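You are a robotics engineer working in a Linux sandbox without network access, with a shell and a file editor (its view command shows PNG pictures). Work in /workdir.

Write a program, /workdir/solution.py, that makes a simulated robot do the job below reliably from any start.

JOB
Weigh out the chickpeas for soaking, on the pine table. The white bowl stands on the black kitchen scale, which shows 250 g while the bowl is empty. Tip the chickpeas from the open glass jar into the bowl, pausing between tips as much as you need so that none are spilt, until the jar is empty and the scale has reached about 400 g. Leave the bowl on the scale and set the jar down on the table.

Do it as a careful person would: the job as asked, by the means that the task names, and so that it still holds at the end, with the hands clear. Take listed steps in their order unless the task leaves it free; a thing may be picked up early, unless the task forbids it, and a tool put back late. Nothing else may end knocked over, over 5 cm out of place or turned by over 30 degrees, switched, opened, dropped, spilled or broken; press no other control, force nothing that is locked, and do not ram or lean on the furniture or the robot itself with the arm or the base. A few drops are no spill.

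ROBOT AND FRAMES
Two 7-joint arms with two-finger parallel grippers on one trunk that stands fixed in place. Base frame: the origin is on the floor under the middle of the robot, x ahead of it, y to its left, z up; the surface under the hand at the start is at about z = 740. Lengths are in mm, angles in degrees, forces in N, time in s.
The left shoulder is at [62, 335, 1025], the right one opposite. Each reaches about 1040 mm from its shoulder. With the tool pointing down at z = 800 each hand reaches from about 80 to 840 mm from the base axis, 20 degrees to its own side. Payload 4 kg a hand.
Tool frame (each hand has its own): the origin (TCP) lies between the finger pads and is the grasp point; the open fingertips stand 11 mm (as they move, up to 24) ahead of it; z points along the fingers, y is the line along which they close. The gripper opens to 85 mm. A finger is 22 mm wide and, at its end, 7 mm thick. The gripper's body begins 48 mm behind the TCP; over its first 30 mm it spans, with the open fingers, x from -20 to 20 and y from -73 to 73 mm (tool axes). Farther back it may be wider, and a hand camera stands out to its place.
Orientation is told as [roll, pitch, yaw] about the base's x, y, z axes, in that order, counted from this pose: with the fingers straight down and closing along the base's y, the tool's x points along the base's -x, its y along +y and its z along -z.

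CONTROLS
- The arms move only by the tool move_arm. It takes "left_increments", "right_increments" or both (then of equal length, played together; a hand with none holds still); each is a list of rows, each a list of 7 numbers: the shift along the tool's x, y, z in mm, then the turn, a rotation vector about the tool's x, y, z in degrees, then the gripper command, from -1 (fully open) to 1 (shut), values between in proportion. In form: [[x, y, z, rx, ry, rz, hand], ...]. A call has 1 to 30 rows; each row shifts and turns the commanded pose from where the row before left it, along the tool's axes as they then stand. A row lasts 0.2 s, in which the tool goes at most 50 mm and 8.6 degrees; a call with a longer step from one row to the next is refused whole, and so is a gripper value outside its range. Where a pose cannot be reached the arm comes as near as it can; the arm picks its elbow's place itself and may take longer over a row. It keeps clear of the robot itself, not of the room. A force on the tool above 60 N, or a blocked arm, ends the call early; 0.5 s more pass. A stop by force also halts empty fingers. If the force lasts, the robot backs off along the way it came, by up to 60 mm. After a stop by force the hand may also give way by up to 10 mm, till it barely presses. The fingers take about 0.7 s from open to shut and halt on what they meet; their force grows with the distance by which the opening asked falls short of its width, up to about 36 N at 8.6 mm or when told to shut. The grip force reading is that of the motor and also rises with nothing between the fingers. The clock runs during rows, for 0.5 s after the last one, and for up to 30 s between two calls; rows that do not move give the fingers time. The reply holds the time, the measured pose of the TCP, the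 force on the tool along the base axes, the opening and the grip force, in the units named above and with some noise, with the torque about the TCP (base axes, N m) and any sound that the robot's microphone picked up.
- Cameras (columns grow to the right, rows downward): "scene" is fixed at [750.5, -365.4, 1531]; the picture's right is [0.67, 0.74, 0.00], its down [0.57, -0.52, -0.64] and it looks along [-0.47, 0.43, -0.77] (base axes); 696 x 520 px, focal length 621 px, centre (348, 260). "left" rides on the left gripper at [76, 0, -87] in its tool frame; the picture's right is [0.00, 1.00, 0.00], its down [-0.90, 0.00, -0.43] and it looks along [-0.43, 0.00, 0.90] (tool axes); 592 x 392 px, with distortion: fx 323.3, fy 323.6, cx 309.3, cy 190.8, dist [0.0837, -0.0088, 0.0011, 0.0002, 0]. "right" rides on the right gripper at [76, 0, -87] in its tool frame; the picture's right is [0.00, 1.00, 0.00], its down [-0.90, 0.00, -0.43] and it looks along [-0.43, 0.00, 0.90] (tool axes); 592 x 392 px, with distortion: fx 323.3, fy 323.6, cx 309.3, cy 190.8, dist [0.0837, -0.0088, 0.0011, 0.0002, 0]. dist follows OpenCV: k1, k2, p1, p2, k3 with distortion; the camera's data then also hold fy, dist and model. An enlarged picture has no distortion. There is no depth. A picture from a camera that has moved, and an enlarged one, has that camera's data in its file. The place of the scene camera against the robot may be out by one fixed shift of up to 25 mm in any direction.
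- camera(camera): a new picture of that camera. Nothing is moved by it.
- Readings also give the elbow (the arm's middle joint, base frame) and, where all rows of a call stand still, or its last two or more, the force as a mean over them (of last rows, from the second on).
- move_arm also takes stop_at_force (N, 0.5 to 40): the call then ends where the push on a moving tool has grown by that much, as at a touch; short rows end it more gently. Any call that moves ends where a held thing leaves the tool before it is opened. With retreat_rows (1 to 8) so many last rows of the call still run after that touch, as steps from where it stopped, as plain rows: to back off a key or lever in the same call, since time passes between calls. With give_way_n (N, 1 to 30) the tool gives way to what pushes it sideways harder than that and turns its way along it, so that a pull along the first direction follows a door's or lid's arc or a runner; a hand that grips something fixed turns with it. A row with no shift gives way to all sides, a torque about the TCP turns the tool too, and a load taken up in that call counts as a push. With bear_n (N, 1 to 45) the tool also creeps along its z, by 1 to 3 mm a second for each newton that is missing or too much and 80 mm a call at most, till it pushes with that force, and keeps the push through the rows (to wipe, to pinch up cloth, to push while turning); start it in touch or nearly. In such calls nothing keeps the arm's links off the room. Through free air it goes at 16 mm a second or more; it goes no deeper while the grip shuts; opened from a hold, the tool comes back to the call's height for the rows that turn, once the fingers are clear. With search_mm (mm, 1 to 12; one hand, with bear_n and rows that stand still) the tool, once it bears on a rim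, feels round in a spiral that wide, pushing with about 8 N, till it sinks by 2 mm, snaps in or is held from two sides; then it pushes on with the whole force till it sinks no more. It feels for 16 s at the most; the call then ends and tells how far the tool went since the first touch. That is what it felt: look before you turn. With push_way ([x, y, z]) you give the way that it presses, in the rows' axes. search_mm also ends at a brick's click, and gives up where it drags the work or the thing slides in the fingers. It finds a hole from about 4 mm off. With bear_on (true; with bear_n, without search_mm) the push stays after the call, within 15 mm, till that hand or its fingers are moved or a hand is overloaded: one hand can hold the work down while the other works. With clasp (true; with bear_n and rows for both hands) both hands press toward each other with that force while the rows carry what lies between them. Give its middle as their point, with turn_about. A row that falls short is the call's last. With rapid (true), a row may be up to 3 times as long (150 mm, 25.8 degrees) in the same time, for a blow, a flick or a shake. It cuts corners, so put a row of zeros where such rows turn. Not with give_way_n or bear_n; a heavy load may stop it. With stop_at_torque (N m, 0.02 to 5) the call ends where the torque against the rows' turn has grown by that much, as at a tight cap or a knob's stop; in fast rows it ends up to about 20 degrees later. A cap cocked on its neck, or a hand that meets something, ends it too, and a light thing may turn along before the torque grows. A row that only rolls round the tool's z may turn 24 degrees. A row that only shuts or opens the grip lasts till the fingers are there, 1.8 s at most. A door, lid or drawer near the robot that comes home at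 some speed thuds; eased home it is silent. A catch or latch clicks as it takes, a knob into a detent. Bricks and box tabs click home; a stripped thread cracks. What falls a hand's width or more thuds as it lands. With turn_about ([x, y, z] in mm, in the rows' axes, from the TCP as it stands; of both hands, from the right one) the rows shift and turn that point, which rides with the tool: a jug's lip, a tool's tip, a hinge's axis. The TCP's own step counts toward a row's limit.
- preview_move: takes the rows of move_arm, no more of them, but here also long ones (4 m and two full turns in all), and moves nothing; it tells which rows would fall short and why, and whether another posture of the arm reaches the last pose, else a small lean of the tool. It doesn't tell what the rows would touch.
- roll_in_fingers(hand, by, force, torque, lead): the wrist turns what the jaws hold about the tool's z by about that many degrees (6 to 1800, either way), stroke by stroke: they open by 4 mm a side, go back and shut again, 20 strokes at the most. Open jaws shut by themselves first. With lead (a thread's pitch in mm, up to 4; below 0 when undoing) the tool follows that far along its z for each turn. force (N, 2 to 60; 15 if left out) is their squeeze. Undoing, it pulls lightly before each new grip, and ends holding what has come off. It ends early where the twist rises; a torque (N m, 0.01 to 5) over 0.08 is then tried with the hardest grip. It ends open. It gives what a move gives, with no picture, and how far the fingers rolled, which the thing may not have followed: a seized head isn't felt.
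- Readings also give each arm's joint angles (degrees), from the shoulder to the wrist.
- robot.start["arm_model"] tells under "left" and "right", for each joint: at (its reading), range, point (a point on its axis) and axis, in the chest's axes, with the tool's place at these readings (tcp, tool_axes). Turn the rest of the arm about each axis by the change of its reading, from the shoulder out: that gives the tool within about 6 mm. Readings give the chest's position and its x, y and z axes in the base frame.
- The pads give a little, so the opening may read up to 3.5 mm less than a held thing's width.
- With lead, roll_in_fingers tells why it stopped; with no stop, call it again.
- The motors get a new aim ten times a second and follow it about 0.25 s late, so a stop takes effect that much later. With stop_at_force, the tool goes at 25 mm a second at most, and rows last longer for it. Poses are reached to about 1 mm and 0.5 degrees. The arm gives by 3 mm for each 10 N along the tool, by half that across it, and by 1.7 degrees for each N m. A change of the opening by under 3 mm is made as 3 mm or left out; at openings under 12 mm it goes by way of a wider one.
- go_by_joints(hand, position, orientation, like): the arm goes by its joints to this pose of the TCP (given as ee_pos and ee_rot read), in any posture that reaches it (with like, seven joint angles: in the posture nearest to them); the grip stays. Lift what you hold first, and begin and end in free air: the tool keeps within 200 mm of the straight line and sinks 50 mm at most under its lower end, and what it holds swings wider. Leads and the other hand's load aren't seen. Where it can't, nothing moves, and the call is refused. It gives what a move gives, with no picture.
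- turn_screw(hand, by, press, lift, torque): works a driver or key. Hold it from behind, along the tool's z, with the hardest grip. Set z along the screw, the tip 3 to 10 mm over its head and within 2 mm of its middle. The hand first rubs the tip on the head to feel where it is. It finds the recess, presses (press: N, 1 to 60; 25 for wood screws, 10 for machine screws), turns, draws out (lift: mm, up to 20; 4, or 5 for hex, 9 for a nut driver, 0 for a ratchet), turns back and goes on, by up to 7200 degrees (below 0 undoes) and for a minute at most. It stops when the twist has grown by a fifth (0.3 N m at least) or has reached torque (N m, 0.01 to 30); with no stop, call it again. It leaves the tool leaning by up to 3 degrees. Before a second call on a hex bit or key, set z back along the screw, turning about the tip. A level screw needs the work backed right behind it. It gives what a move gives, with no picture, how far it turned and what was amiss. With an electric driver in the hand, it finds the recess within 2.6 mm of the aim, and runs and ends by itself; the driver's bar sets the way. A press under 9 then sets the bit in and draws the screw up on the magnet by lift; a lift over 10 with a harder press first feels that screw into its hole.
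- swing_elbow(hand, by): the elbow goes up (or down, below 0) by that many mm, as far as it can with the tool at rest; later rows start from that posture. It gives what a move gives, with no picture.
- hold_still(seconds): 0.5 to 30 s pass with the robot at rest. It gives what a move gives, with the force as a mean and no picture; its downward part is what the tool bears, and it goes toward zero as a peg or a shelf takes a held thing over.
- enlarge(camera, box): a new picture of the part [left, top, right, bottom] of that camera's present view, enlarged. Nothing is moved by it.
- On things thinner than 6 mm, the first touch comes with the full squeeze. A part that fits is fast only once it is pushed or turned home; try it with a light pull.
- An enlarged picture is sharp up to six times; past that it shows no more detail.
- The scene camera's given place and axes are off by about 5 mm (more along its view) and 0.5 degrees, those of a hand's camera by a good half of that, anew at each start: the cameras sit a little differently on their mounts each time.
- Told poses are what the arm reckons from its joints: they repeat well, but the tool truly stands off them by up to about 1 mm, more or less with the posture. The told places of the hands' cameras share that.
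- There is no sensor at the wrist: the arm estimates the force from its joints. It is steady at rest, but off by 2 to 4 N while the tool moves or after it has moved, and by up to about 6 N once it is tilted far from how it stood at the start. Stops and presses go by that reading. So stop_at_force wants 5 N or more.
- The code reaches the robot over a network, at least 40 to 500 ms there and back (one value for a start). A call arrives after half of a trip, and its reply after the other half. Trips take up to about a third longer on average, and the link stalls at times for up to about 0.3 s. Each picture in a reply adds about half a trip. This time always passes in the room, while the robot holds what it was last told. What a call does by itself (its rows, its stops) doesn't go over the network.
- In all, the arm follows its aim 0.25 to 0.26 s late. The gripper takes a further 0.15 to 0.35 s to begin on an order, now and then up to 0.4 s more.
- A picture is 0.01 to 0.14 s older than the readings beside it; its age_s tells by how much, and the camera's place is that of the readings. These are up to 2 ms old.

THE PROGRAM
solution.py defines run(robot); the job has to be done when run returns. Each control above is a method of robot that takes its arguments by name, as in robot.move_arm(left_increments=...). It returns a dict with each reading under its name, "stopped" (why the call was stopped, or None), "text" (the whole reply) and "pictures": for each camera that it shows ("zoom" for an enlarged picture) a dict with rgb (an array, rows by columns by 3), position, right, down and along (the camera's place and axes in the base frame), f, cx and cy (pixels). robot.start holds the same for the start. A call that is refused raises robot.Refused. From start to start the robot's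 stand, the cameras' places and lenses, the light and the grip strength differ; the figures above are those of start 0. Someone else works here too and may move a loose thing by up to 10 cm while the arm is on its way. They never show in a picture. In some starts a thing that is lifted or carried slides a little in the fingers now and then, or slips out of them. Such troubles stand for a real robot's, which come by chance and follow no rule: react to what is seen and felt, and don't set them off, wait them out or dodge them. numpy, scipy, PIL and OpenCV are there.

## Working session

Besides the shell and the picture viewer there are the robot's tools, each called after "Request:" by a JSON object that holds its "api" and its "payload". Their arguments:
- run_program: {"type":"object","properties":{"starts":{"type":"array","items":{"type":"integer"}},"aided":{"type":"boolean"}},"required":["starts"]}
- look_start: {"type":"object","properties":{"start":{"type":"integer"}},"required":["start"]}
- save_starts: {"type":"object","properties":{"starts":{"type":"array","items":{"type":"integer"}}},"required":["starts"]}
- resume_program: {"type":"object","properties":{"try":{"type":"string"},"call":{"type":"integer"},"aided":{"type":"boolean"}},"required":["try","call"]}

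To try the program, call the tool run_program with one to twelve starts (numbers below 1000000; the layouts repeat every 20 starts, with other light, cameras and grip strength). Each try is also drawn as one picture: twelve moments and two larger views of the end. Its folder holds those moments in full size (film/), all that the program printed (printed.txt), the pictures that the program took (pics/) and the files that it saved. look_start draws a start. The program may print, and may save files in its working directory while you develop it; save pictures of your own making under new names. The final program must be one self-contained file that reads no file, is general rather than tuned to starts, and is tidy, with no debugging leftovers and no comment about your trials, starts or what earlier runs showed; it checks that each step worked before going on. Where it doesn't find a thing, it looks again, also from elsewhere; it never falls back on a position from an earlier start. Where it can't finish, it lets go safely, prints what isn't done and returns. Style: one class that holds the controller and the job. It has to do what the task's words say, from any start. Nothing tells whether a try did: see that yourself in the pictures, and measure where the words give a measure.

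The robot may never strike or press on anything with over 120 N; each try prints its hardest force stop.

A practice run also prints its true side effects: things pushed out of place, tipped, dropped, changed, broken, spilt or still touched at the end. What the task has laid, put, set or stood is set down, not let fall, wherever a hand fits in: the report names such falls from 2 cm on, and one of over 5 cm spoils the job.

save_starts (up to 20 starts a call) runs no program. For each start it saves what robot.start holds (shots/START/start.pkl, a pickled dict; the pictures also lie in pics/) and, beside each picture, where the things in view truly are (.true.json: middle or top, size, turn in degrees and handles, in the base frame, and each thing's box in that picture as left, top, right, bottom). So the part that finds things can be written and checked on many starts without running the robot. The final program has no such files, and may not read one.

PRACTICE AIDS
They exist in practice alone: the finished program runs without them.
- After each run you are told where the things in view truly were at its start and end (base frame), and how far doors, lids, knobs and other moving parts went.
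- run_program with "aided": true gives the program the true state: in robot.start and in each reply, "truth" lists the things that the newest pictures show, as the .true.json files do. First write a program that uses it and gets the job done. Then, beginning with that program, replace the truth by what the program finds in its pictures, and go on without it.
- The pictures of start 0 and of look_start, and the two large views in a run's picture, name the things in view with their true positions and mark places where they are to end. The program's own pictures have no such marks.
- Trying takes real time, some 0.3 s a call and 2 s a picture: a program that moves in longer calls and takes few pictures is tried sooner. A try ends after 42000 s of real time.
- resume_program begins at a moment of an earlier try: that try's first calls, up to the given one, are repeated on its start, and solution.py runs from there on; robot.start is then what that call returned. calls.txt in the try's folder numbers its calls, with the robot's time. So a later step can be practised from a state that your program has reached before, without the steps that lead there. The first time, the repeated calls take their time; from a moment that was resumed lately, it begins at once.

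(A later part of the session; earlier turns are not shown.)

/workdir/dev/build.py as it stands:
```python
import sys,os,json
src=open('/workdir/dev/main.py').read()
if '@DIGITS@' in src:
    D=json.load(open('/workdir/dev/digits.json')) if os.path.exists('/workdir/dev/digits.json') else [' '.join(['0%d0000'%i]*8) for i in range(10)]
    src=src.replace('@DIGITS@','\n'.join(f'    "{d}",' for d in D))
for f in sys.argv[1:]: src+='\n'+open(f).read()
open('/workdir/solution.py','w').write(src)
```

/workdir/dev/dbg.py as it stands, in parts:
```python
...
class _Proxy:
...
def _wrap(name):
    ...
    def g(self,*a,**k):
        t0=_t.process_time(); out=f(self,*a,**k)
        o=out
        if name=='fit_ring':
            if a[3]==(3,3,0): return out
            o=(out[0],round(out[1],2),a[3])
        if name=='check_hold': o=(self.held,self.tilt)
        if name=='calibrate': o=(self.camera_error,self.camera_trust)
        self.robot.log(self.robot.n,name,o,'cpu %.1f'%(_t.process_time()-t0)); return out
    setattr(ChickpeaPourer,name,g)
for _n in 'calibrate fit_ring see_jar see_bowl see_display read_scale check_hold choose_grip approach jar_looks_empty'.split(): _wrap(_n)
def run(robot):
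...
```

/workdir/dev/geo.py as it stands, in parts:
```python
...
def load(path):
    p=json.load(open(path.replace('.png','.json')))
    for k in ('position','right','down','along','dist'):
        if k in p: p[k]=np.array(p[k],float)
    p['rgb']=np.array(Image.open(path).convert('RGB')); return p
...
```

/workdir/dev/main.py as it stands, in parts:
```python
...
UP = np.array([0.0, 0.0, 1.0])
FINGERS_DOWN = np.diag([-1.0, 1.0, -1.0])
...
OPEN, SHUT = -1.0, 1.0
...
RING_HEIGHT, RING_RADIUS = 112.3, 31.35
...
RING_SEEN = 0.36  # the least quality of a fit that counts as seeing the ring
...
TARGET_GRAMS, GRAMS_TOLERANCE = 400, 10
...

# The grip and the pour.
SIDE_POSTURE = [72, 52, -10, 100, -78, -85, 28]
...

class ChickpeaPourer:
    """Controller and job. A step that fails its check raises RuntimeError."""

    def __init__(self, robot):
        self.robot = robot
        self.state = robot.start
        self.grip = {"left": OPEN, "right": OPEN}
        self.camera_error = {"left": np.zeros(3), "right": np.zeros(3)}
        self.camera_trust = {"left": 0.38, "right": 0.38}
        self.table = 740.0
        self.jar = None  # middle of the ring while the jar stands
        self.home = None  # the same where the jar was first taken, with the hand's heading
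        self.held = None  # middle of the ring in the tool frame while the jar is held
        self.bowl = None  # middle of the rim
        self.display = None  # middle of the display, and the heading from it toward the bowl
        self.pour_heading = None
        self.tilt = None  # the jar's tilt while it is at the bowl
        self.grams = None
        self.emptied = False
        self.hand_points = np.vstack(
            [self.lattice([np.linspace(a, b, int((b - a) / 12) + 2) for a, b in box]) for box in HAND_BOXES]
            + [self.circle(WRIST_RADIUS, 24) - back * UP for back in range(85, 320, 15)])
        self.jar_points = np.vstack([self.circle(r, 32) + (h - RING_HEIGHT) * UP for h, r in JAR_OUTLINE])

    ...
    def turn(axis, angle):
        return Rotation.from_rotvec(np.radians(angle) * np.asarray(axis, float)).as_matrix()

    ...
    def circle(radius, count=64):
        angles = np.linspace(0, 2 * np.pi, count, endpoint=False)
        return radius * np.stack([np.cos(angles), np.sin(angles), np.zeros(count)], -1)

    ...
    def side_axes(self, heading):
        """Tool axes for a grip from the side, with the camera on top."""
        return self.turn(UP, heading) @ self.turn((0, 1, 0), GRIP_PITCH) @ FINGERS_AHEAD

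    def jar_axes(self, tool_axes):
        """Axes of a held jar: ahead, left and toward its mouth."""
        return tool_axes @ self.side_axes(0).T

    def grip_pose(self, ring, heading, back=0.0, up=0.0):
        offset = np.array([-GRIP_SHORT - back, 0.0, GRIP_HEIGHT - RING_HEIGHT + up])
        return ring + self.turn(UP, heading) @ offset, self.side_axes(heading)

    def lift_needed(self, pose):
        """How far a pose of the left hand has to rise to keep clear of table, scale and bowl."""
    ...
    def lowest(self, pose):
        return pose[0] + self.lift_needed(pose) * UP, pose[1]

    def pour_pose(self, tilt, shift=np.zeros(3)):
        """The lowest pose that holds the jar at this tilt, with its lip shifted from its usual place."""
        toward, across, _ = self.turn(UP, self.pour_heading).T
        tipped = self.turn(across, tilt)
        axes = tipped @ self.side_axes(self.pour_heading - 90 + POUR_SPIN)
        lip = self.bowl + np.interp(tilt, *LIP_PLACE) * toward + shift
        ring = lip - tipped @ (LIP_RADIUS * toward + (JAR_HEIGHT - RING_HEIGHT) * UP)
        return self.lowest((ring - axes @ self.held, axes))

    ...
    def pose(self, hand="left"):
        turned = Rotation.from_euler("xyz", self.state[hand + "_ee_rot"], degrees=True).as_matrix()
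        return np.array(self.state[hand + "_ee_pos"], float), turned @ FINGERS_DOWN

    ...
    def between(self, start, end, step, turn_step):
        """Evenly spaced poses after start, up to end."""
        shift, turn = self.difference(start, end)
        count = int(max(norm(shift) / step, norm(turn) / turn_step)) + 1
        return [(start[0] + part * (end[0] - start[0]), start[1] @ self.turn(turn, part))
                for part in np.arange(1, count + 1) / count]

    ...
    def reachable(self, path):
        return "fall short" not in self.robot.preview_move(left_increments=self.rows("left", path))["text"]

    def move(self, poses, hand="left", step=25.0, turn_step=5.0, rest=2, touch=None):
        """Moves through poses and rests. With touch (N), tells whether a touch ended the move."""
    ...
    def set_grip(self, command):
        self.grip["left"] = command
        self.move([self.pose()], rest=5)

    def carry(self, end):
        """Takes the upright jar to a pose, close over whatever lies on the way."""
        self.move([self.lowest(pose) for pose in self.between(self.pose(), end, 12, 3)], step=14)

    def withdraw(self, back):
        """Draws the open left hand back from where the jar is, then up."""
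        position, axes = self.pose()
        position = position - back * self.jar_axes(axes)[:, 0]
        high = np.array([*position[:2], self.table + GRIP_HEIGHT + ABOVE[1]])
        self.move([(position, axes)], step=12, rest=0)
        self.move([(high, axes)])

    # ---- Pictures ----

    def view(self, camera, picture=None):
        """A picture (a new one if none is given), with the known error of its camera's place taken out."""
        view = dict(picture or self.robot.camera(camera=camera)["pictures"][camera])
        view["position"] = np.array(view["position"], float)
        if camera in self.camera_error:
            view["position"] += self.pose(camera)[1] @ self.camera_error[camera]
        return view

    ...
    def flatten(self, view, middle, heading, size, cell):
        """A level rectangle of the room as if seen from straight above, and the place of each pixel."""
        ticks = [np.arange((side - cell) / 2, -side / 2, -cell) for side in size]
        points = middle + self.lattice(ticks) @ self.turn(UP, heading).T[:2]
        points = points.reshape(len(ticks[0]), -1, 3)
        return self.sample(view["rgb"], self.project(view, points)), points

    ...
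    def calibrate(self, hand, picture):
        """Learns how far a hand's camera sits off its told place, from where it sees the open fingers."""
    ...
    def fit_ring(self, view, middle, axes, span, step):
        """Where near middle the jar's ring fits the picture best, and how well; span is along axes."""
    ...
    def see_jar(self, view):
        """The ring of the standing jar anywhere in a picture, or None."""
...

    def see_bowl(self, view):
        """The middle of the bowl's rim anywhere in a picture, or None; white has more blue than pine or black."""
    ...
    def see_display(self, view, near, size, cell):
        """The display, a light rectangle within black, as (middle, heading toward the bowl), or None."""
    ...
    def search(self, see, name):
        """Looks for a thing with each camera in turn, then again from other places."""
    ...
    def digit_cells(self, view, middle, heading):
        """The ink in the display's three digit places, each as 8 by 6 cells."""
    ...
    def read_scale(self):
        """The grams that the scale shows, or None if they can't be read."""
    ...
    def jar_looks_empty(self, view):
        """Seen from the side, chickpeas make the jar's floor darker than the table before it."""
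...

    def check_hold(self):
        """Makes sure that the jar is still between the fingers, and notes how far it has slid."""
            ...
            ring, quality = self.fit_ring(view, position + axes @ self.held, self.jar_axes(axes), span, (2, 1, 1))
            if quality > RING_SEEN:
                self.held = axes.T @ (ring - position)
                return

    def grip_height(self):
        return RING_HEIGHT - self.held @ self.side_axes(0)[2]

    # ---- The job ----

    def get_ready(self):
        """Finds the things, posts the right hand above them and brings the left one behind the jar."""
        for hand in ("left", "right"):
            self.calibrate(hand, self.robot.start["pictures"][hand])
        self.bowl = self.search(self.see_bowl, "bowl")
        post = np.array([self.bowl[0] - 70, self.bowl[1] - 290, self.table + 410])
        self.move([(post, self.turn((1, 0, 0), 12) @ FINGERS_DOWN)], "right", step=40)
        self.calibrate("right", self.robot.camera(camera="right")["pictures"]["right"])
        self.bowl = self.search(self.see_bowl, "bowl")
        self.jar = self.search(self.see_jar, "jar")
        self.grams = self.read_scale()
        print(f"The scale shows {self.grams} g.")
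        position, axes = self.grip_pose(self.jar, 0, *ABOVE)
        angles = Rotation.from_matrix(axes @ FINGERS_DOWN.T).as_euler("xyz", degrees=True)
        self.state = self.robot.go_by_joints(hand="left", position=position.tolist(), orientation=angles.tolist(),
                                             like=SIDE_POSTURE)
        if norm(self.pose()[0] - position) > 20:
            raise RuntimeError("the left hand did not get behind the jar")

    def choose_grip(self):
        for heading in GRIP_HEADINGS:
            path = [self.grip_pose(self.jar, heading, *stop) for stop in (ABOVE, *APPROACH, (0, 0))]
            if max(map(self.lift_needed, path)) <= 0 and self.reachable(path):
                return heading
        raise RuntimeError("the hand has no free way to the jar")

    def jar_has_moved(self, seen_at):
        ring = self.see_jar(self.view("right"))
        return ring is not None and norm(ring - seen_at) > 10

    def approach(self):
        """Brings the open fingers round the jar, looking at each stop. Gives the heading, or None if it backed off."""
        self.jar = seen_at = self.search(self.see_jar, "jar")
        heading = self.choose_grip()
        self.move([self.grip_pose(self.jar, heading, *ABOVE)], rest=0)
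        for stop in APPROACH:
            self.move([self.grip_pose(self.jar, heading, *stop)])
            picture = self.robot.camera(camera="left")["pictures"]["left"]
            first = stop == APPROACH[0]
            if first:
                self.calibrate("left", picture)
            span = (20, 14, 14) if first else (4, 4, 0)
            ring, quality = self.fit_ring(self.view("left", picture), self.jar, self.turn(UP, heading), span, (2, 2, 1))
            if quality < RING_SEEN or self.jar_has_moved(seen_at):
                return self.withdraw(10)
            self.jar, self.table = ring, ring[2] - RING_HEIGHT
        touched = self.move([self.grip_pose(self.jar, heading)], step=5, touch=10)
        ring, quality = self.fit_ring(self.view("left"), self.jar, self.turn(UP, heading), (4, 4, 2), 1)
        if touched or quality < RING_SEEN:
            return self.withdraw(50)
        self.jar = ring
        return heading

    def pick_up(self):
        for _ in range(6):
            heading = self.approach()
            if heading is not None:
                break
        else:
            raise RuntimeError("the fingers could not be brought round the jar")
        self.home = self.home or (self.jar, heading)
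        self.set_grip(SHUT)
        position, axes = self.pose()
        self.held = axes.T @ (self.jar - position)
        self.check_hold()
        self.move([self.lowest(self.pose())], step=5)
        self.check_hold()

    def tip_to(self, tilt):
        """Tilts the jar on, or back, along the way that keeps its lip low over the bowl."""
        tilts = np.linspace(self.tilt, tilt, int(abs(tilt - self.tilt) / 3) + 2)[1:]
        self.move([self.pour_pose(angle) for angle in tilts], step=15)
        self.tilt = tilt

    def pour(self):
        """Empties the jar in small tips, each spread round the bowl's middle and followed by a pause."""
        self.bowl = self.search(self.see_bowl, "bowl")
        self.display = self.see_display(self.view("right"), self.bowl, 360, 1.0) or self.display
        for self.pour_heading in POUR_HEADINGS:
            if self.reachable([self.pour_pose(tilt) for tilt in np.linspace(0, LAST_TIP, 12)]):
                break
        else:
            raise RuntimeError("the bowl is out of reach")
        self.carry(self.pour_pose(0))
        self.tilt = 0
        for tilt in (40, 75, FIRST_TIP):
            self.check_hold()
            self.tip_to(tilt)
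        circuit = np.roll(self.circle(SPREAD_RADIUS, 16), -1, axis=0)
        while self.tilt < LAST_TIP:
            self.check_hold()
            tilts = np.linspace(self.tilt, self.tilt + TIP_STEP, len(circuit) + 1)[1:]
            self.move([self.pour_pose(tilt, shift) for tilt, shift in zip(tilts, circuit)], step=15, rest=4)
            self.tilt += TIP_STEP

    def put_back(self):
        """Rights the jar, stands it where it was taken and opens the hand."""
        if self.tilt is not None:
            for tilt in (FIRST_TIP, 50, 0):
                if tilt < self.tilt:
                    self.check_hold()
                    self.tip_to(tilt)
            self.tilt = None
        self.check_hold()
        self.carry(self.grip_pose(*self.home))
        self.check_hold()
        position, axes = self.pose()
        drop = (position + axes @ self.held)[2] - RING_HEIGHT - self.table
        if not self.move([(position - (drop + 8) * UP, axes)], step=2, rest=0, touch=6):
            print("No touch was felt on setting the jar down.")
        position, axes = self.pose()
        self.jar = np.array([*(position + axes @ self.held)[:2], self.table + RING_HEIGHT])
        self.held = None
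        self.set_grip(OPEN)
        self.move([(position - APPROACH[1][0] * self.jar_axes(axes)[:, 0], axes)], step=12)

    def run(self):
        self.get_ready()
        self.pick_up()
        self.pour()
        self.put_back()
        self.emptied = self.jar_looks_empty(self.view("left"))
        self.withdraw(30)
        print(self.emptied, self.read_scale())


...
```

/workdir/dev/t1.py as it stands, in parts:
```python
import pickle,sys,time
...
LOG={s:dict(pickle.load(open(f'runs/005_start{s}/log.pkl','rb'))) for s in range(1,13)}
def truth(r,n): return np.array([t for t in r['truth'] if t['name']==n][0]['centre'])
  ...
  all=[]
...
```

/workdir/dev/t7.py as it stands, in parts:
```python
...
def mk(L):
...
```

View /tmp/m.png

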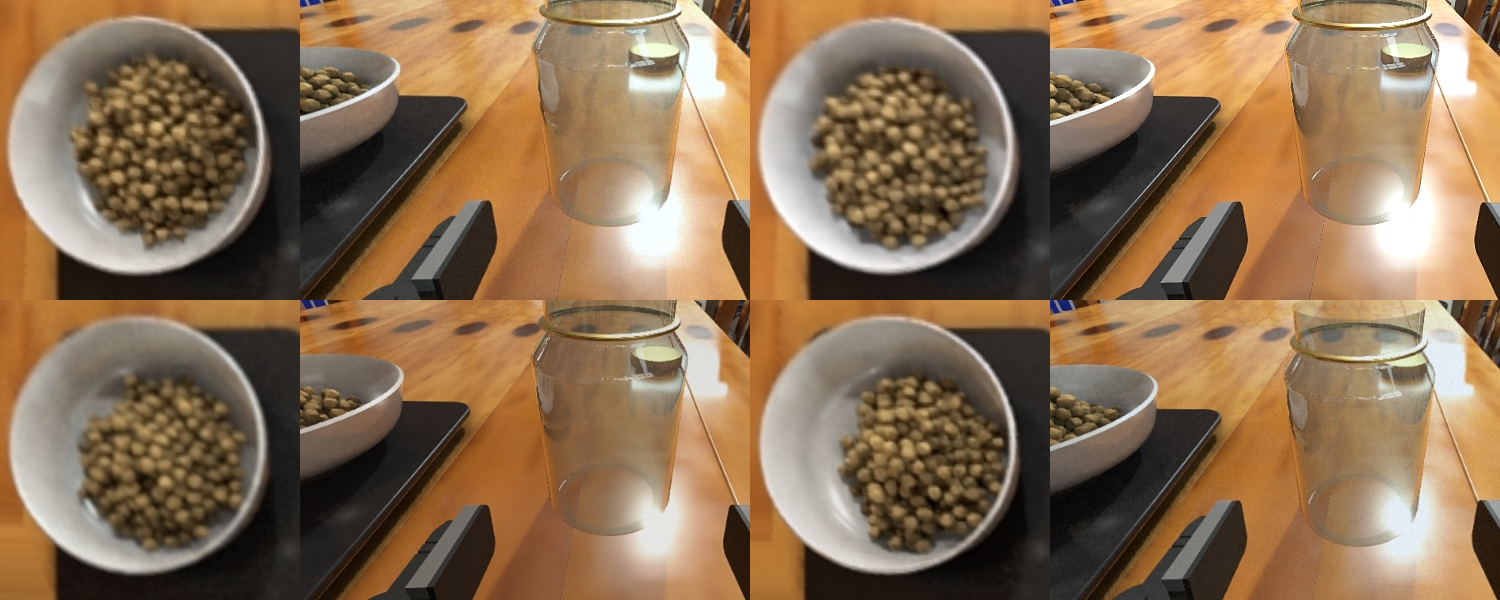

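```bash
cd /workdir; python3 - <<'E'
s=open('dev/main.py').read()
def rep(a,b):
    global s
    assert s.count(a)==1,a
    s=s.replace(a,b)
a=s.index("# The grip and the pour.");b=s.index("class ChickpeaPourer")
s=s[:a]+'''# The left arm: its shoulder from the chest, and how near its wrist may come to that.
SHOULDER, TOOL_LENGTH, LEAST_FOLD = (62.0, 335.0, 0.0), 310.0, 300.0
SIDE_POSTURE = [72, 52, -10, 100, -78, -85, 28]

# The grip; the stops on the way to it are given as (back, up).
GRIP_HEIGHT, GRIP_PITCH, GRIP_SHORT = 57.0, 8.0, 5.0
GRIP_HEADINGS = (0, 12, -12, 24, -24, 36, 48)
ABOVE, OVERLOOK, BEHIND, CLOSE = (130, 200), (120, 70), (90, 10), (40, 0)

# The pour.
POUR_HEADINGS = (100, 108, 116, 124, 132, 140, 90, 80)
POUR_SWING = ((0, 100), (-15, 0))  # tilt, heading from the final one
POUR_SPIN = 20.0  # the hand's turn round the jar's axis; it keeps the hand's camera off the bowl
LIP_PLACE = ((0, 50, 80, 100, 140), (-112, -52, -28, -14, -8))  # tilt, lip from the bowl's middle
FIRST_TIP, LAST_TIP, TIP_STEP = 100, 148, 4
SPREAD_RADIUS = 28.0
CLEARANCE = 10.0
ROUNDS = 4


'''+s[b:]
rep('''        self.tilt = None  # the jar's tilt while it is at the bowl
        self.grams = None
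        self.emptied = False
''','''        self.shoulder = robot.start["chest position"] + np.array(robot.start["chest axes"]).T @ SHOULDER
''')
rep("toward, across, _ = self.turn(UP, self.pour_heading).T","heading = self.pour_heading + np.interp(tilt, *POUR_SWING)\n        toward, across, _ = self.turn(UP, heading).T")
rep("self.side_axes(self.pour_heading - 90 + POUR_SPIN)","self.side_axes(heading - 90 + POUR_SPIN)")
a=s.index("    def carry(self, end):");b=s.index("    # ---- Pictures")
s=s[:a]+'''    def tilt(self):
        return np.degrees(np.arccos(np.clip(self.jar_axes(self.pose()[1])[2, 2], -1, 1)))

    def carry(self, end):
        """Takes the jar to a pose, close over whatever lies on the way."""
        self.move([self.lowest(pose) for pose in self.between(self.pose(), end, 12, 3)], step=14)

    def tip_to(self, tilt):
        """Tilts the jar on, or back, along the way that keeps its lip low over the bowl."""
        tilts = np.linspace(self.tilt(), tilt, int(abs(tilt - self.tilt()) / 3) + 2)[1:]
        self.move([self.pour_pose(angle) for angle in tilts], step=15)

    def draw_back(self, distance):
        position, axes = self.pose()
        way = axes[:, 2] * [1, 1, 0]
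        self.move([(position - distance * way / norm(way), axes)], step=12)

    def rise(self):
        position, axes = self.pose()
        self.move([(np.array([*position[:2], self.table + GRIP_HEIGHT + ABOVE[1]]), axes)])

'''+s[b:]
a=s.index("    def grip_height(self):")
s=s[:a]+'''    # ---- The job ----

    def get_ready(self):
        """Finds the things, posts the right hand above them and brings the left one behind the jar."""
        for hand in ("left", "right"):
            self.calibrate(hand, self.robot.start["pictures"][hand])
        self.bowl = self.search(self.see_bowl, "bowl")
        post = np.array([self.bowl[0] - 70, self.bowl[1] - 290, self.table + 410])
        self.move([(post, self.turn((1, 0, 0), 12) @ FINGERS_DOWN)], "right", step=40)
        self.calibrate("right", self.robot.camera(camera="right")["pictures"]["right"])
        self.bowl = self.search(self.see_bowl, "bowl")
        self.jar = self.search(self.see_jar, "jar")
        print(f"At first the scale shows {self.read_scale()} g.")
        position, axes = self.grip_pose(self.jar, 0, *ABOVE)
        angles = Rotation.from_matrix(axes @ FINGERS_DOWN.T).as_euler("xyz", degrees=True)
        self.state = self.robot.go_by_joints(hand="left", position=position.tolist(), orientation=angles.tolist(),
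                                             like=SIDE_POSTURE)
        if norm(self.pose()[0] - position) > 20:
            raise RuntimeError("the left hand did not get behind the jar")

    def choose_grip(self):
        for heading in GRIP_HEADINGS:
            path = [self.grip_pose(self.jar, heading, *stop) for stop in (ABOVE, OVERLOOK, BEHIND, CLOSE, (0, 0))]
            if max(map(self.lift_needed, path)) <= 0 and self.reachable(path):
                return heading
        raise RuntimeError("the hand has no free way to the jar")

    def sight_jar(self, view, heading, span, step):
        """Refines the standing jar's place from the left hand's picture; tells whether it is still there."""
        ring, quality = self.fit_ring(view, self.jar, self.turn(UP, heading), span, step)
        if quality > RING_SEEN:
            self.jar = ring
        return quality > RING_SEEN

    def approach(self):
        """Brings the open fingers round the jar, looking at each stop. Gives the heading, or None if it had to stop."""
        self.jar = seen_at = self.search(self.see_jar, "jar")
        heading = self.choose_grip()

        def moved():
            ring = self.see_jar(self.view("right"))
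            return ring is not None and norm((ring - seen_at)[:2]) > 10

        self.move([self.grip_pose(self.jar, heading, *stop) for stop in (ABOVE, OVERLOOK)])
        picture = self.robot.camera(camera="left")["pictures"]["left"]
        self.calibrate("left", picture)
        if not self.sight_jar(self.view("left", picture), heading, (20, 14, 14), (2, 2, 1)) or moved():
            return None
        self.table = self.jar[2] - RING_HEIGHT
        self.move([self.grip_pose(self.jar, heading, *BEHIND)])
        if moved():
            return None
        self.move([self.grip_pose(self.jar, heading, *CLOSE)], step=15)
        if not self.sight_jar(self.view("left"), heading, (4, 4, 3), 1):
            return None
        touched = self.move([self.grip_pose(self.jar, heading)], step=5, touch=12)
        if touched or not self.sight_jar(self.view("left"), heading, (4, 4, 3), 1):
            self.draw_back(CLOSE[0])
            return None
        return heading

    def pick_up(self):
        for _ in range(6):
            heading = self.approach()
            if heading is not None:
                break
            self.draw_back(10)
            self.rise()
        else:
            raise RuntimeError("the fingers could not be brought round the jar")
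        self.home = self.home or (self.jar, heading)
        self.set_grip(SHUT)
        position, axes = self.pose()
        self.held = axes.T @ (self.jar - position)
        self.check_hold()
        self.move([self.lowest(self.pose())], step=5)
        self.check_hold()

    def plan_pour(self, last_tip):
        """Picks a heading for the pour at which the arm reaches all of it without folding tight."""
        self.display = self.see_display(self.view("right"), self.bowl, 360, 1.0)
        for self.pour_heading in POUR_HEADINGS:
            path = [self.pour_pose(tilt) for tilt in np.linspace(0, last_tip, 12)]
            path += [self.pour_pose(last_tip, shift) for shift in self.circle(SPREAD_RADIUS, 8)]
            fold = min(norm(position - TOOL_LENGTH * axes[:, 2] - self.shoulder) for position, axes in path)
            if fold > LEAST_FOLD - (last_tip - LAST_TIP) and self.reachable(path):
                return
        raise RuntimeError("the bowl is out of the arm's reach")

    def pour(self, last_tip):
        """Empties the jar in small tips, each spread round the bowl's middle and followed by a pause."""
        self.bowl = self.search(self.see_bowl, "bowl")
        self.plan_pour(last_tip)
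        self.carry(self.pour_pose(0))
        for tilt in (40, 75, FIRST_TIP):
            self.check_hold()
            bowl = self.see_bowl(self.view("right"))
            if bowl is not None and norm(bowl - self.bowl) > 8:
                self.bowl = bowl
                self.plan_pour(last_tip)
                self.carry(self.pour_pose(self.tilt()))
            self.tip_to(tilt)
        circuit = self.circle(SPREAD_RADIUS, 16)
        for start in range(FIRST_TIP, last_tip, TIP_STEP):
            self.check_hold()
            tilts = np.linspace(start, start + TIP_STEP, len(circuit))
            self.move([self.pour_pose(tilt, shift) for tilt, shift in zip(tilts, circuit)], step=15, rest=4)

    def put_back(self):
        """Rights the jar and lowers it onto the place where it was taken."""
        for tilt in (FIRST_TIP, 50, 0):
            if self.tilt() > tilt + 4:
                self.check_hold()
                self.tip_to(tilt)
        self.check_hold()
        self.carry(self.grip_pose(*self.home))
        self.check_hold()
        position, axes = self.pose()
        ring = position + axes @ self.held
        self.jar = np.array([*ring[:2], self.table + RING_HEIGHT])
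        self.move([(position + self.jar - ring - 8 * UP, axes)], step=2, rest=0, touch=6)
        if self.lift_needed(self.pose()) < CLEARANCE - 3:
            raise RuntimeError("the jar has not reached the table")
        self.held = None

    def let_go(self):
        """Sets the jar down if it is held, opens the hand and draws it back."""
        for _ in range(3):
            if self.held is not None:
                self.attempt(self.put_back)
        if self.held is not None:
            raise RuntimeError("the jar could not be set down and is still held")
        if self.grip["left"] == SHUT:
            self.set_grip(OPEN)
            self.draw_back(BEHIND[0])

    def attempt(self, step, *arguments):
        try:
            step(*arguments)
        except (RuntimeError, self.robot.Refused) as trouble:
            print(f"Broken off: {trouble}.")
            return False
        return True

    def weigh_out(self):
        """Pours until the jar is empty, steeper each round, and checks the outcome."""
        self.get_ready()
        grams, last_tip = None, LAST_TIP
        for _ in range(ROUNDS):
            poured = self.attempt(self.pick_up) and self.attempt(self.pour, last_tip)
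            self.let_go()
            looks_empty = self.jar_looks_empty(self.view("left"))
            before, grams = grams, self.read_scale()
            self.draw_back(30)
            self.rise()
            print(f"The scale shows {grams} g; the jar looks {'empty' if looks_empty else 'not empty'}.")
            if poured and (looks_empty if grams is None else grams == before):
                break
            if looks_empty and grams is not None and grams >= TARGET_GRAMS - 1:
                break
            if poured:
                last_tip = LAST_TIP + 2 * TIP_STEP
        else:
            raise RuntimeError("the jar is not yet empty")
        if grams is None:
            raise RuntimeError("the jar is empty, but the scale could not be read")
        if abs(grams - TARGET_GRAMS) > GRAMS_TOLERANCE:
            raise RuntimeError(f"the jar is empty, but the scale shows {grams} g")
        self.search(self.see_jar, "standing jar")

    def run(self):
        try:
            self.weigh_out()
            print("Done: the chickpeas are weighed out and the empty jar stands on the table.")
        except (RuntimeError, self.robot.Refused) as trouble:
            print(f"Not done: {trouble}.")
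            self.attempt(self.let_go)


def run(robot):
    ChickpeaPourer(robot).run()
'''
open('dev/main.py','w').write(s)
d=open('dev/dbg.py').read()
d=d.replace("o=(self.held,self.tilt)","o=(self.held,round(self.tilt()))").replace("choose_grip approach","choose_grip approach plan_pour").replace("        if name=='calibrate'","        if name=='plan_pour': o=self.pour_heading\n        if name=='calibrate'")
open('dev/dbg.py','w').write(d)
E
cat > dev/digits_probe.py <<'E'
def run(robot):
    c=ChickpeaPourer(_Proxy(robot)); out=[]
    dc=c.digit_cells
    def keep(view,m,h):
        cells=dc(view,m,h); out.append((c.flatten(view,m,h,(26,62),0.25)[0],cells)); _p.dump(out,open('digits.pkl','wb')); return cells
    c.digit_cells=keep
    c.get_ready(); c.pick_up(); c.plan_pour(148); c.carry(c.pour_pose(0))
    E=[]
    for last in (110,114,118,121,124,127,130,133,136,139):
        c.tip_to(100); c.move([c.pour_pose(t,sh) for t,sh in zip(np.linspace(100,last,16),c.circle(20,16))],step=8,turn_step=1.5,rest=4); c.tip_to(0); c.read_scale()
        if last>=130:
            c.let_go(); v=c.view('left'); E.append((v,c.jar,c.jar_looks_empty(v))); _p.dump(E,open('empty.pkl','wb')); c.draw_back(30); c.rise()
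            if last<139: c.pick_up(); c.carry(c.pour_pose(0))
E
cat > dev/digits.json <<'E'
["090000 000000 000000 000000 000000 000000 000000 000000","009000 000000 000000 000000 000000 000000 000000 000000","000900 000000 000000 000000 000000 000000 000000 000000","000090 000000 000000 000000 000000 000000 000000 000000","000009 000000 000000 000000 000000 000000 000000 000000","900000 000000 000000 000000 000000 000000 000000 000000","990000 000000 000000 000000 000000 000000 000000 000000","099000 000000 000000 000000 000000 000000 000000 000000","009900 000000 000000 000000 000000 000000 000000 000000","000990 000000 000000 000000 000000 000000 000000 000000"]
E
python3 dev/build.py dev/dbg.py dev/digits_probe.py; python3 -c "import solution"
```

```text
(no output)
```

Request:
{"api": "run_program", "payload": {"starts": [1,3], "aided": true}}

```text
start 1: the program ran to its end; ended at 413 s after 189 calls; force stops 0; side effects: none; picture: runs/013_start1/film.png
truly, at the start (base frame, mm): chickpea jar middle [530.0, -60.0, 804.0], turned -90.0 degrees; bowl middle [548.0, 150.0, 781.0], turned -90.0 degrees; kitchen scale tare button middle [444.0, 95.0, 759.0], slid to -0.0 (shut 0.0, open 2.0); kitchen scale middle [530.0, 150.0, 749.0], turned -90.0 degrees
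truly, at the end (base frame, mm): chickpea jar middle [530.0, -61.0, 804.0], turned -91.0 degrees; bowl middle [548.0, 150.0, 781.0], turned -90.0 degrees; kitchen scale tare button middle [444.0, 95.0, 759.0], slid to -0.0 (shut 0.0, open 2.0); kitchen scale middle [530.0, 150.0, 749.0], turned -90.0 degrees
truly, parts that move: kitchen scale tare button slides from 0 (shut) to 2 (open) mm: -0 at the start, -0 to -0 on the way, -0 at the end
At first the scale shows None g.

start 3: the program ran to its end; ended at 414 s after 187 calls; force stops 0; side effects: none; picture: runs/013_start3/film.png
truly, at the start (base frame, mm): chickpea jar middle [530.0, -160.0, 804.0], turned -90.0 degrees; bowl middle [548.0, 50.0, 781.0], turned -90.0 degrees; kitchen scale tare button middle [444.0, -5.0, 759.0], slid to -0.0 (shut 0.0, open 2.0); kitchen scale middle [530.0, 50.0, 749.0], turned -90.0 degrees
truly, at the end (base frame, mm): chickpea jar middle [538.0, -160.0, 804.0], turned -75.0 degrees; bowl middle [548.0, 50.0, 781.0], turned -90.0 degrees; kitchen scale tare button middle [444.0, -5.0, 759.0], slid to -0.0 (shut 0.0, open 2.0); kitchen scale middle [530.0, 50.0, 749.0], turned -90.0 degrees
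truly, parts that move: kitchen scale tare button slides from 0 (shut) to 2 (open) mm: -0 at the start, -0 to -0 on the way, -0 at the end
At first the scale shows None g.
```

```bash
cd /workdir; cat > dev/t12.py <<'E'
import pickle,numpy as np,cv2
ims=[];E=[]
for s in (1,3):
    D=pickle.load(open(f'runs/013_start{s}/digits.pkl','rb'));print(len(D))
    ims+=[d[0][...,::-1] for d in D]
    for v,j,e in pickle.load(open(f'runs/013_start{s}/empty.pkl','rb')):
        E.append(cv2.resize(v['rgb'][130:330,210:410,::-1],(248,248)));print(e,end=' ')
while len(ims)%8: ims.append(ims[0]*0)
cv2.imwrite('/tmp/m.png',np.vstack([np.hstack(ims[i:i+8]) for i in range(0,len(ims),8)]+[np.hstack(E)]))
E
python3 dev/t12.py; grep "check_hold\|plan_pour\|approach\|stopped" runs/013_start3/dbg.txt | cut -c1-150; grep "plan_pour\|approach" runs/013_start1/dbg.txt
```

```text
11
False False True True 11
False False True True 20 approach 0 cpu 1.3
22 check_hold (array([55.5,  0. , -3.3]), 0) cpu 0.0
24 check_hold (array([55.8,  0.2, -3.6]), 0) cpu 0.1
26 plan_pour 100 cpu 0.1
80 check_hold (array([ 43. ,   0.2, -13.7]), 1) cpu 0.2
82 check_hold (array([ 42.3,   1. , -10.6]), 1) cpu 0.1
83   move_arm 221.8 stopped in row 4 (left hand): the force on the tool changed by as much as was asked; the commanded pose now lies on the row's line
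99 approach 0 cpu 1.2
101 check_hold (array([55.1, -0. , -4.6]), 0) cpu 0.1
103 check_hold (array([54.9, -0.2, -4.3]), 0) cpu 0.0
113 check_hold (array([48.7,  0.2, -7. ]), 0) cpu 0.0
115 check_hold (array([48.8,  2.5, -5.3]), 0) cpu 0.1
116   move_arm 282.2 stopped in row 7 (left hand): the force on the tool changed by as much as was asked; the commanded pose now lies on the row's lin
132 approach 0 cpu 1.3
134 check_hold (array([55.4, -0.2, -3.1]), 0) cpu 0.1
136 check_hold (array([55.2,  0.2, -2.8]), 0) cpu 0.0
146 check_hold (array([57.4, -0.1, -6.1]), 0) cpu 0.0
148 check_hold (array([56.8, -0.1, -5.6]), 0) cpu 0.0
149   move_arm 343.3 stopped in row 9 (left hand): the force on the tool changed by as much as was asked; the commanded pose now lies on the row's lin
165 approach 0 cpu 1.1
167 check_hold (array([55.5,  0.2, -4.4]), 0) cpu 0.0
169 check_hold (array([44. ,  0.3, -2.8]), 0) cpu 0.2
179 check_hold (array([37.7,  0.7,  4.9]), 0) cpu 0.0
181 check_hold (array([37.7,  0.7,  4.9]), 0) cpu 0.2
182   move_arm 405.0 stopped in row 8 (left hand): the force on the tool changed by as much as was asked; the commanded pose now lies on the row's lin
19 approach 0 cpu 1.4
25 plan_pour 124 cpu 0.1
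101 approach 0 cpu 1.2
134 approach 0 cpu 1.2
167 approach 0 cpu 1.1
```

View /tmp/m.png

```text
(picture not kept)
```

```bash
cd /workdir; cat > dev/mkdigits.py <<'E'
import pickle,numpy as np,json
lab={1:'250 254 314 348 364 373 382 389 394 400 400',3:'250 282 314 342 363 375 383 389 393 400 400'}
X={str(i):[] for i in range(10)}
for s,l in lab.items():
    for (im,cells),n in zip(pickle.load(open(f'runs/013_start{s}/digits.pkl','rb')),l.split()):
        for c,ch in zip(cells,n): X[ch].append(c)
T=np.array([np.round(9*np.mean(X[str(i)],0)) for i in range(10)]).astype(int)
json.dump([' '.join(''.join(map(str,r)) for r in t.reshape(8,6)) for t in T],open('dev/digits.json','w'))
for i in range(10):
    L=np.corrcoef(X[str(i)],T)[:len(X[str(i)]),len(X[str(i)]):]
    print(i,len(L),L[:,i].min().round(3),np.delete(L,i,1).max().round(3),(L[:,i]-np.delete(L,i,1).max(1)).min().round(3))
E
python3 dev/mkdigits.py; python3 dev/build.py; cat > dev/t13.py <<'E'
from t7 import *
for s,L in LOG.items():
    c=mk(L);c.bowl=truth(L['start'],'bowl');o=[]
    for tag in ('disp0','disp1'):
        c.state=L[tag];z=c.view('right',L[tag]['pictures']['zoom']);d=c.see_display(z,c.bowl-[104,0,0],80,.4)
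        sh=[[int(i) for i in g.replace(' ','')] for g in S.DIGITS];lk=np.corrcoef(c.digit_cells(z,*d),sh)[:3,3:]
        o+=[lk.argmax(1),round(lk.max(1).min(),3)]
    c.state=L['out'];c.jar=truth(L['out'],'chickpea jar')+[0,0,48.3];o.append(c.jar_looks_empty(c.view('left',L['out']['pictures']['left'])))
    print(s,*o)
E
python3 dev/t13.py; grep "move_arm" runs/013_start3/dbg.txt | awk '$1>=23' | sed -E 's/\[[-0-9, ]+\] F/F/; s/stopped in row.*got/TOUCH/' | cut -c1-150 | awk '$1<86 || ($1>100 && $1<119) || $1>166'
```

```text
0 10 0.972 0.778 0.202
1 2 0.99 0.518 0.473
2 7 0.963 0.691 0.28
3 18 0.97 0.783 0.205
4 11 0.979 0.449 0.53
5 4 0.985 0.823 0.17
6 2 0.99 0.851 0.139
7 2 0.991 0.646 0.344
8 6 0.981 0.82 0.172
9 4 0.991 0.754 0.238
1 [2 5 0] 0.968 [4 0 0] 0.982 True
2 [2 5 0] 0.959 [4 0 0] 0.979 True
3 [2 5 0] 0.965 [4 0 0] 0.96 True
4 [2 5 0] 0.934 [4 0 0] 0.969 True
5 [2 5 0] 0.966 [4 0 0] 0.987 True
6 [2 5 0] 0.985 [4 0 0] 0.98 True
7 [2 5 0] 0.971 [4 0 0] 0.985 True
8 [2 5 0] 0.984 [4 0 0] 0.98 True
9 [2 5 0] 0.967 [4 0 0] 0.974 True
10 [2 5 0] 0.976 [4 0 0] 0.984 True
11 [2 5 0] 0.986 [4 0 0] 0.985 True
12 [2 5 0] 0.986 [4 0 0] 0.948 True
23   move_arm 29.6 None [525.6, -159.0, 806.9] F [-0.6, -3.6, -6.1] gap 79.2 jar [530.0, -159.0, 815.0] 0 []
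27   move_arm 32.4 None [529.7, -99.0, 807.7] F [0.1, -4.3, -5.1] gap 79.2 jar [534.0, -98.0, 815.0] 0 []
28   move_arm 39.0 None [556.1, -49.9, 864.0] F [-0.7, -1.8, -3.9] gap 79.2 jar [559.0, -42.0, 863.0] 88 []
29   move_arm 40.9 None [556.2, -33.4, 875.2] F [-0.5, -3.1, -5.8] gap 79.2 jar [559.0, -26.0, 873.0] 100 []
30   move_arm 47.5 None [572.3, -32.6, 870.9] F [-0.5, -3.7, -6.9] gap 79.2 jar [575.0, -26.0, 867.0] 110 []
31   move_arm 54.2 None [538.9, -96.5, 818.8] F [0.6, -2.7, -5.8] gap 79.2 jar [543.0, -93.0, 825.0] 24 []
32   move_arm 56.8 None [529.8, -99.1, 807.3] F [0.5, -3.5, -5.2] gap 79.2 jar [534.0, -98.0, 815.0] 1 []
35   move_arm 64.0 None [555.3, -49.1, 863.4] F [-1.5, -5.1, -3.5] gap 79.2 jar [558.0, -41.0, 862.0] 88 []
36   move_arm 65.9 None [556.6, -34.6, 875.7] F [-0.3, -4.0, -3.4] gap 79.2 jar [559.0, -27.0, 873.0] 100 []
37   move_arm 72.3 None [572.0, -26.3, 873.9] F [0.7, -4.3, -4.7] gap 79.2 jar [575.0, -20.0, 870.0] 114 []
38   move_arm 78.9 None [539.0, -96.0, 819.5] F [-1.2, -3.7, -3.1] gap 79.2 jar [543.0, -92.0, 825.0] 27 []
39   move_arm 81.8 None [530.4, -98.9, 807.0] F [1.4, -3.6, -3.3] gap 79.2 jar [534.0, -98.0, 815.0] 0 []
42   move_arm 88.9 None [556.0, -49.9, 865.1] F [0.5, -4.5, -5.1] gap 79.2 jar [559.0, -43.0, 863.0] 88 []
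43   move_arm 90.7 None [556.4, -34.1, 874.5] F [-1.7, -4.7, -2.6] gap 79.2 jar [560.0, -28.0, 872.0] 100 []
44   move_arm 97.3 None [571.5, -21.7, 877.6] F [1.0, -4.6, -3.3] gap 79.2 jar [575.0, -17.0, 873.0] 118 []
45   move_arm 103.9 None [541.0, -95.1, 820.9] F [0.1, -3.3, -2.6] gap 79.2 jar [546.0, -91.0, 825.0] 32 []
46   move_arm 107.1 None [530.6, -98.4, 806.6] F [0.0, -4.0, -4.7] gap 79.2 jar [535.0, -97.0, 813.0] 0 []
49   move_arm 114.3 None [555.1, -49.8, 865.1] F [1.6, -4.7, -2.6] gap 77.5 jar [556.0, -44.0, 865.0] 88 []
50   move_arm 116.2 None [556.2, -34.4, 874.7] F [0.0, -3.8, -4.5] gap 77.5 jar [557.0, -29.0, 873.0] 99 []
51   move_arm 122.6 None [570.4, -17.4, 879.7] F [0.3, -4.1, -1.9] gap 77.5 jar [571.0, -13.0, 876.0] 121 []
52   move_arm 129.2 None [542.7, -92.9, 824.1] F [-0.5, -4.5, -3.1] gap 77.5 jar [544.0, -89.0, 828.0] 35 []
53   move_arm 132.7 None [530.4, -98.8, 807.2] F [2.2, -3.1, -2.8] gap 77.5 jar [532.0, -99.0, 813.0] 1 []
56   move_arm 139.8 None [556.1, -50.2, 864.5] F [-0.7, -2.7, -2.6] gap 77.5 jar [557.0, -44.0, 864.0] 88 []
57   move_arm 141.7 None [555.3, -34.2, 874.9] F [0.3, -2.4, -2.6] gap 77.5 jar [556.0, -29.0, 873.0] 100 []
58   move_arm 148.4 None [563.2, -25.3, 880.2] F [-1.4, -2.4, -3.7] gap 76.8 jar [563.0, -21.0, 877.0] 121 []
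59   move_arm 150.4 None [570.2, -15.4, 882.2] F [-1.2, -2.4, -4.8] gap 76.8 jar [570.0, -11.0, 879.0] 124 []
60   move_arm 157.1 None [543.6, -91.2, 827.3] F [1.7, -4.3, -2.8] gap 76.8 jar [544.0, -88.0, 832.0] 39 []
61   move_arm 160.7 None [529.3, -99.4, 807.8] F [-0.4, -5.5, -4.0] gap 76.8 jar [530.0, -100.0, 814.0] 0 []
64   move_arm 167.8 None [556.8, -49.2, 864.2] F [2.0, -3.3, -3.4] gap 76.8 jar [556.0, -46.0, 865.0] 88 []
65   move_arm 169.7 None [555.4, -34.0, 875.1] F [0.8, -2.3, -3.0] gap 76.8 jar [555.0, -31.0, 875.0] 100 []
66   move_arm 176.3 None [562.8, -22.0, 882.3] F [-0.3, -4.5, -3.7] gap 76.8 jar [562.0, -20.0, 881.0] 124 []
67   move_arm 178.3 None [569.1, -11.4, 884.8] F [-1.6, -3.7, -4.3] gap 76.8 jar [568.0, -9.0, 883.0] 127 []
68   move_arm 185.0 None [545.2, -89.2, 831.8] F [0.8, -3.4, -1.7] gap 76.8 jar [545.0, -87.0, 834.0] 41 []
69   move_arm 188.8 None [529.3, -98.2, 806.4] F [-1.2, -3.3, -3.5] gap 76.8 jar [528.0, -99.0, 807.0] 2 []
72   move_arm 195.9 None [556.5, -50.2, 865.0] F [2.5, -3.8, -3.2] gap 76.8 jar [556.0, -55.0, 865.0] 87 []
73   move_arm 197.8 None [556.0, -34.2, 874.9] F [-0.2, -2.5, -2.9] gap 76.8 jar [556.0, -39.0, 876.0] 99 []
74   move_arm 204.4 None [561.8, -18.8, 884.4] F [-0.5, -2.2, -1.7] gap 76.8 jar [561.0, -22.0, 887.0] 126 []
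75   move_arm 206.4 None [568.1, -7.3, 885.6] F [-0.1, -4.6, -3.2] gap 76.8 jar [568.0, -10.0, 888.0] 129 []
76   move_arm 213.0 None [546.4, -86.0, 835.0] F [-0.3, -3.2, -2.6] gap 76.8 jar [545.0, -90.0, 832.0] 43 []
77   move_arm 217.1 None [530.5, -101.0, 812.6] F [2.3, -6.0, 3.9] gap 76.8 jar [529.0, -102.0, 806.0] 4 []
81   move_arm 220.2 None [523.6, -158.0, 812.4] F [0.8, -3.8, -1.4] gap 76.8 jar [522.0, -158.0, 806.0] 4 []
83   move_arm 221.8 TOUCH"]
84   move_arm 224.1 None [523.8, -157.8, 812.3] F [1.4, -4.0, 0.2] gap 85.2 jar [527.0, -157.0, 804.0] 0 []
85   move_arm 226.7 None [434.4, -157.6, 812.6] F [2.0, -3.9, -1.7] gap 85.2 jar [527.0, -157.0, 804.0] 0 []
102   move_arm 246.5 None [523.8, -156.2, 807.3] F [0.5, -3.4, -5.0] gap 76.8 jar [528.0, -157.0, 814.0] 0 []
104   move_arm 249.0 None [529.8, -98.9, 806.4] F [0.3, -3.6, -4.8] gap 76.8 jar [534.0, -98.0, 813.0] 0 []
105   move_arm 255.6 None [557.7, -48.6, 867.9] F [0.9, -2.3, -3.1] gap 78.5 jar [562.0, -49.0, 866.0] 84 []
106   move_arm 257.4 None [556.8, -32.7, 875.2] F [0.5, -4.4, -3.8] gap 78.5 jar [561.0, -33.0, 874.0] 96 []
107   move_arm 264.2 None [561.3, -14.7, 884.8] F [0.1, -3.4, -5.1] gap 78.5 jar [566.0, -16.0, 884.0] 126 []
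108   move_arm 266.2 None [568.3, -2.8, 886.9] F [0.1, -3.3, -4.5] gap 78.0 jar [573.0, -4.0, 886.0] 129 []
109   move_arm 272.9 None [547.0, -84.7, 842.9] F [0.1, -4.1, -2.4] gap 78.0 jar [551.0, -84.0, 841.0] 44 []
110   move_arm 277.1 None [532.0, -98.3, 807.2] F [2.1, -4.7, -3.4] gap 78.0 jar [537.0, -97.0, 806.0] 4 []
114   move_arm 280.0 None [524.0, -159.6, 812.8] F [0.5, -4.2, -5.2] gap 78.0 jar [529.0, -160.0, 812.0] 4 []
116   move_arm 282.2 TOUCH"]
117   move_arm 284.4 None [524.4, -159.7, 806.4] F [0.1, -4.5, -2.7] gap 85.2 jar [529.0, -156.0, 804.0] 0 []
118   move_arm 287.1 None [434.8, -159.7, 807.2] F [0.9, -4.4, -3.0] gap 85.2 jar [529.0, -156.0, 804.0] 0 []
168   move_arm 368.2 None [525.4, -159.7, 808.3] F [-1.4, -2.8, -0.5] gap 76.8 jar [529.0, -160.0, 804.0] 0 []
170   move_arm 371.1 None [530.7, -98.7, 817.9] F [0.5, -4.5, -3.4] gap 76.8 jar [535.0, -98.0, 814.0] 0 []
171   move_arm 377.7 None [554.9, -38.0, 876.3] F [-0.2, -3.5, -2.7] gap 76.8 jar [560.0, -42.0, 875.0] 87 []
172   move_arm 379.5 None [555.3, -22.3, 879.9] F [-0.3, -4.0, -2.5] gap 76.8 jar [560.0, -27.0, 879.0] 98 []
173   move_arm 386.1 None [558.6, 0.9, 885.0] F [-0.8, -3.9, -2.0] gap 76.8 jar [564.0, -3.0, 888.0] 134 []
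174   move_arm 388.2 None [565.5, 12.5, 889.9] F [-0.5, -4.3, -3.6] gap 76.8 jar [571.0, 9.0, 893.0] 137 []
175   move_arm 394.8 None [548.7, -72.0, 857.3] F [0.5, -3.3, -2.1] gap 76.8 jar [553.0, -75.0, 853.0] 52 []
176   move_arm 399.4 None [531.2, -98.2, 818.6] F [-0.6, -3.8, -3.4] gap 76.8 jar [537.0, -97.0, 808.0] 6 []
180   move_arm 402.4 None [523.6, -159.6, 825.9] F [-1.5, -3.9, -2.7] gap 76.8 jar [530.0, -160.0, 815.0] 6 []
182   move_arm 405.0 TOUCH"]
183   move_arm 407.2 None [524.5, -160.0, 817.1] F [-0.4, -3.8, -0.3] gap 85.2 jar [538.0, -160.0, 804.0] 0 []
184   move_arm 409.8 None [434.5, -159.9, 816.9] F [0.4, -4.1, -2.5] gap 85.2 jar [538.0, -160.0, 804.0] 0 []
186   move_arm 411.7 None [404.6, -159.6, 816.8] F [0.9, -3.4, -2.2] gap 85.2 jar [538.0, -160.0, 804.0] 0 []
187   move_arm 414.3 None [405.9, -159.2, 997.2] F [0.3, -3.8, -2.3] gap 85.2 jar [538.0, -160.0, 804.0] 0 []
```

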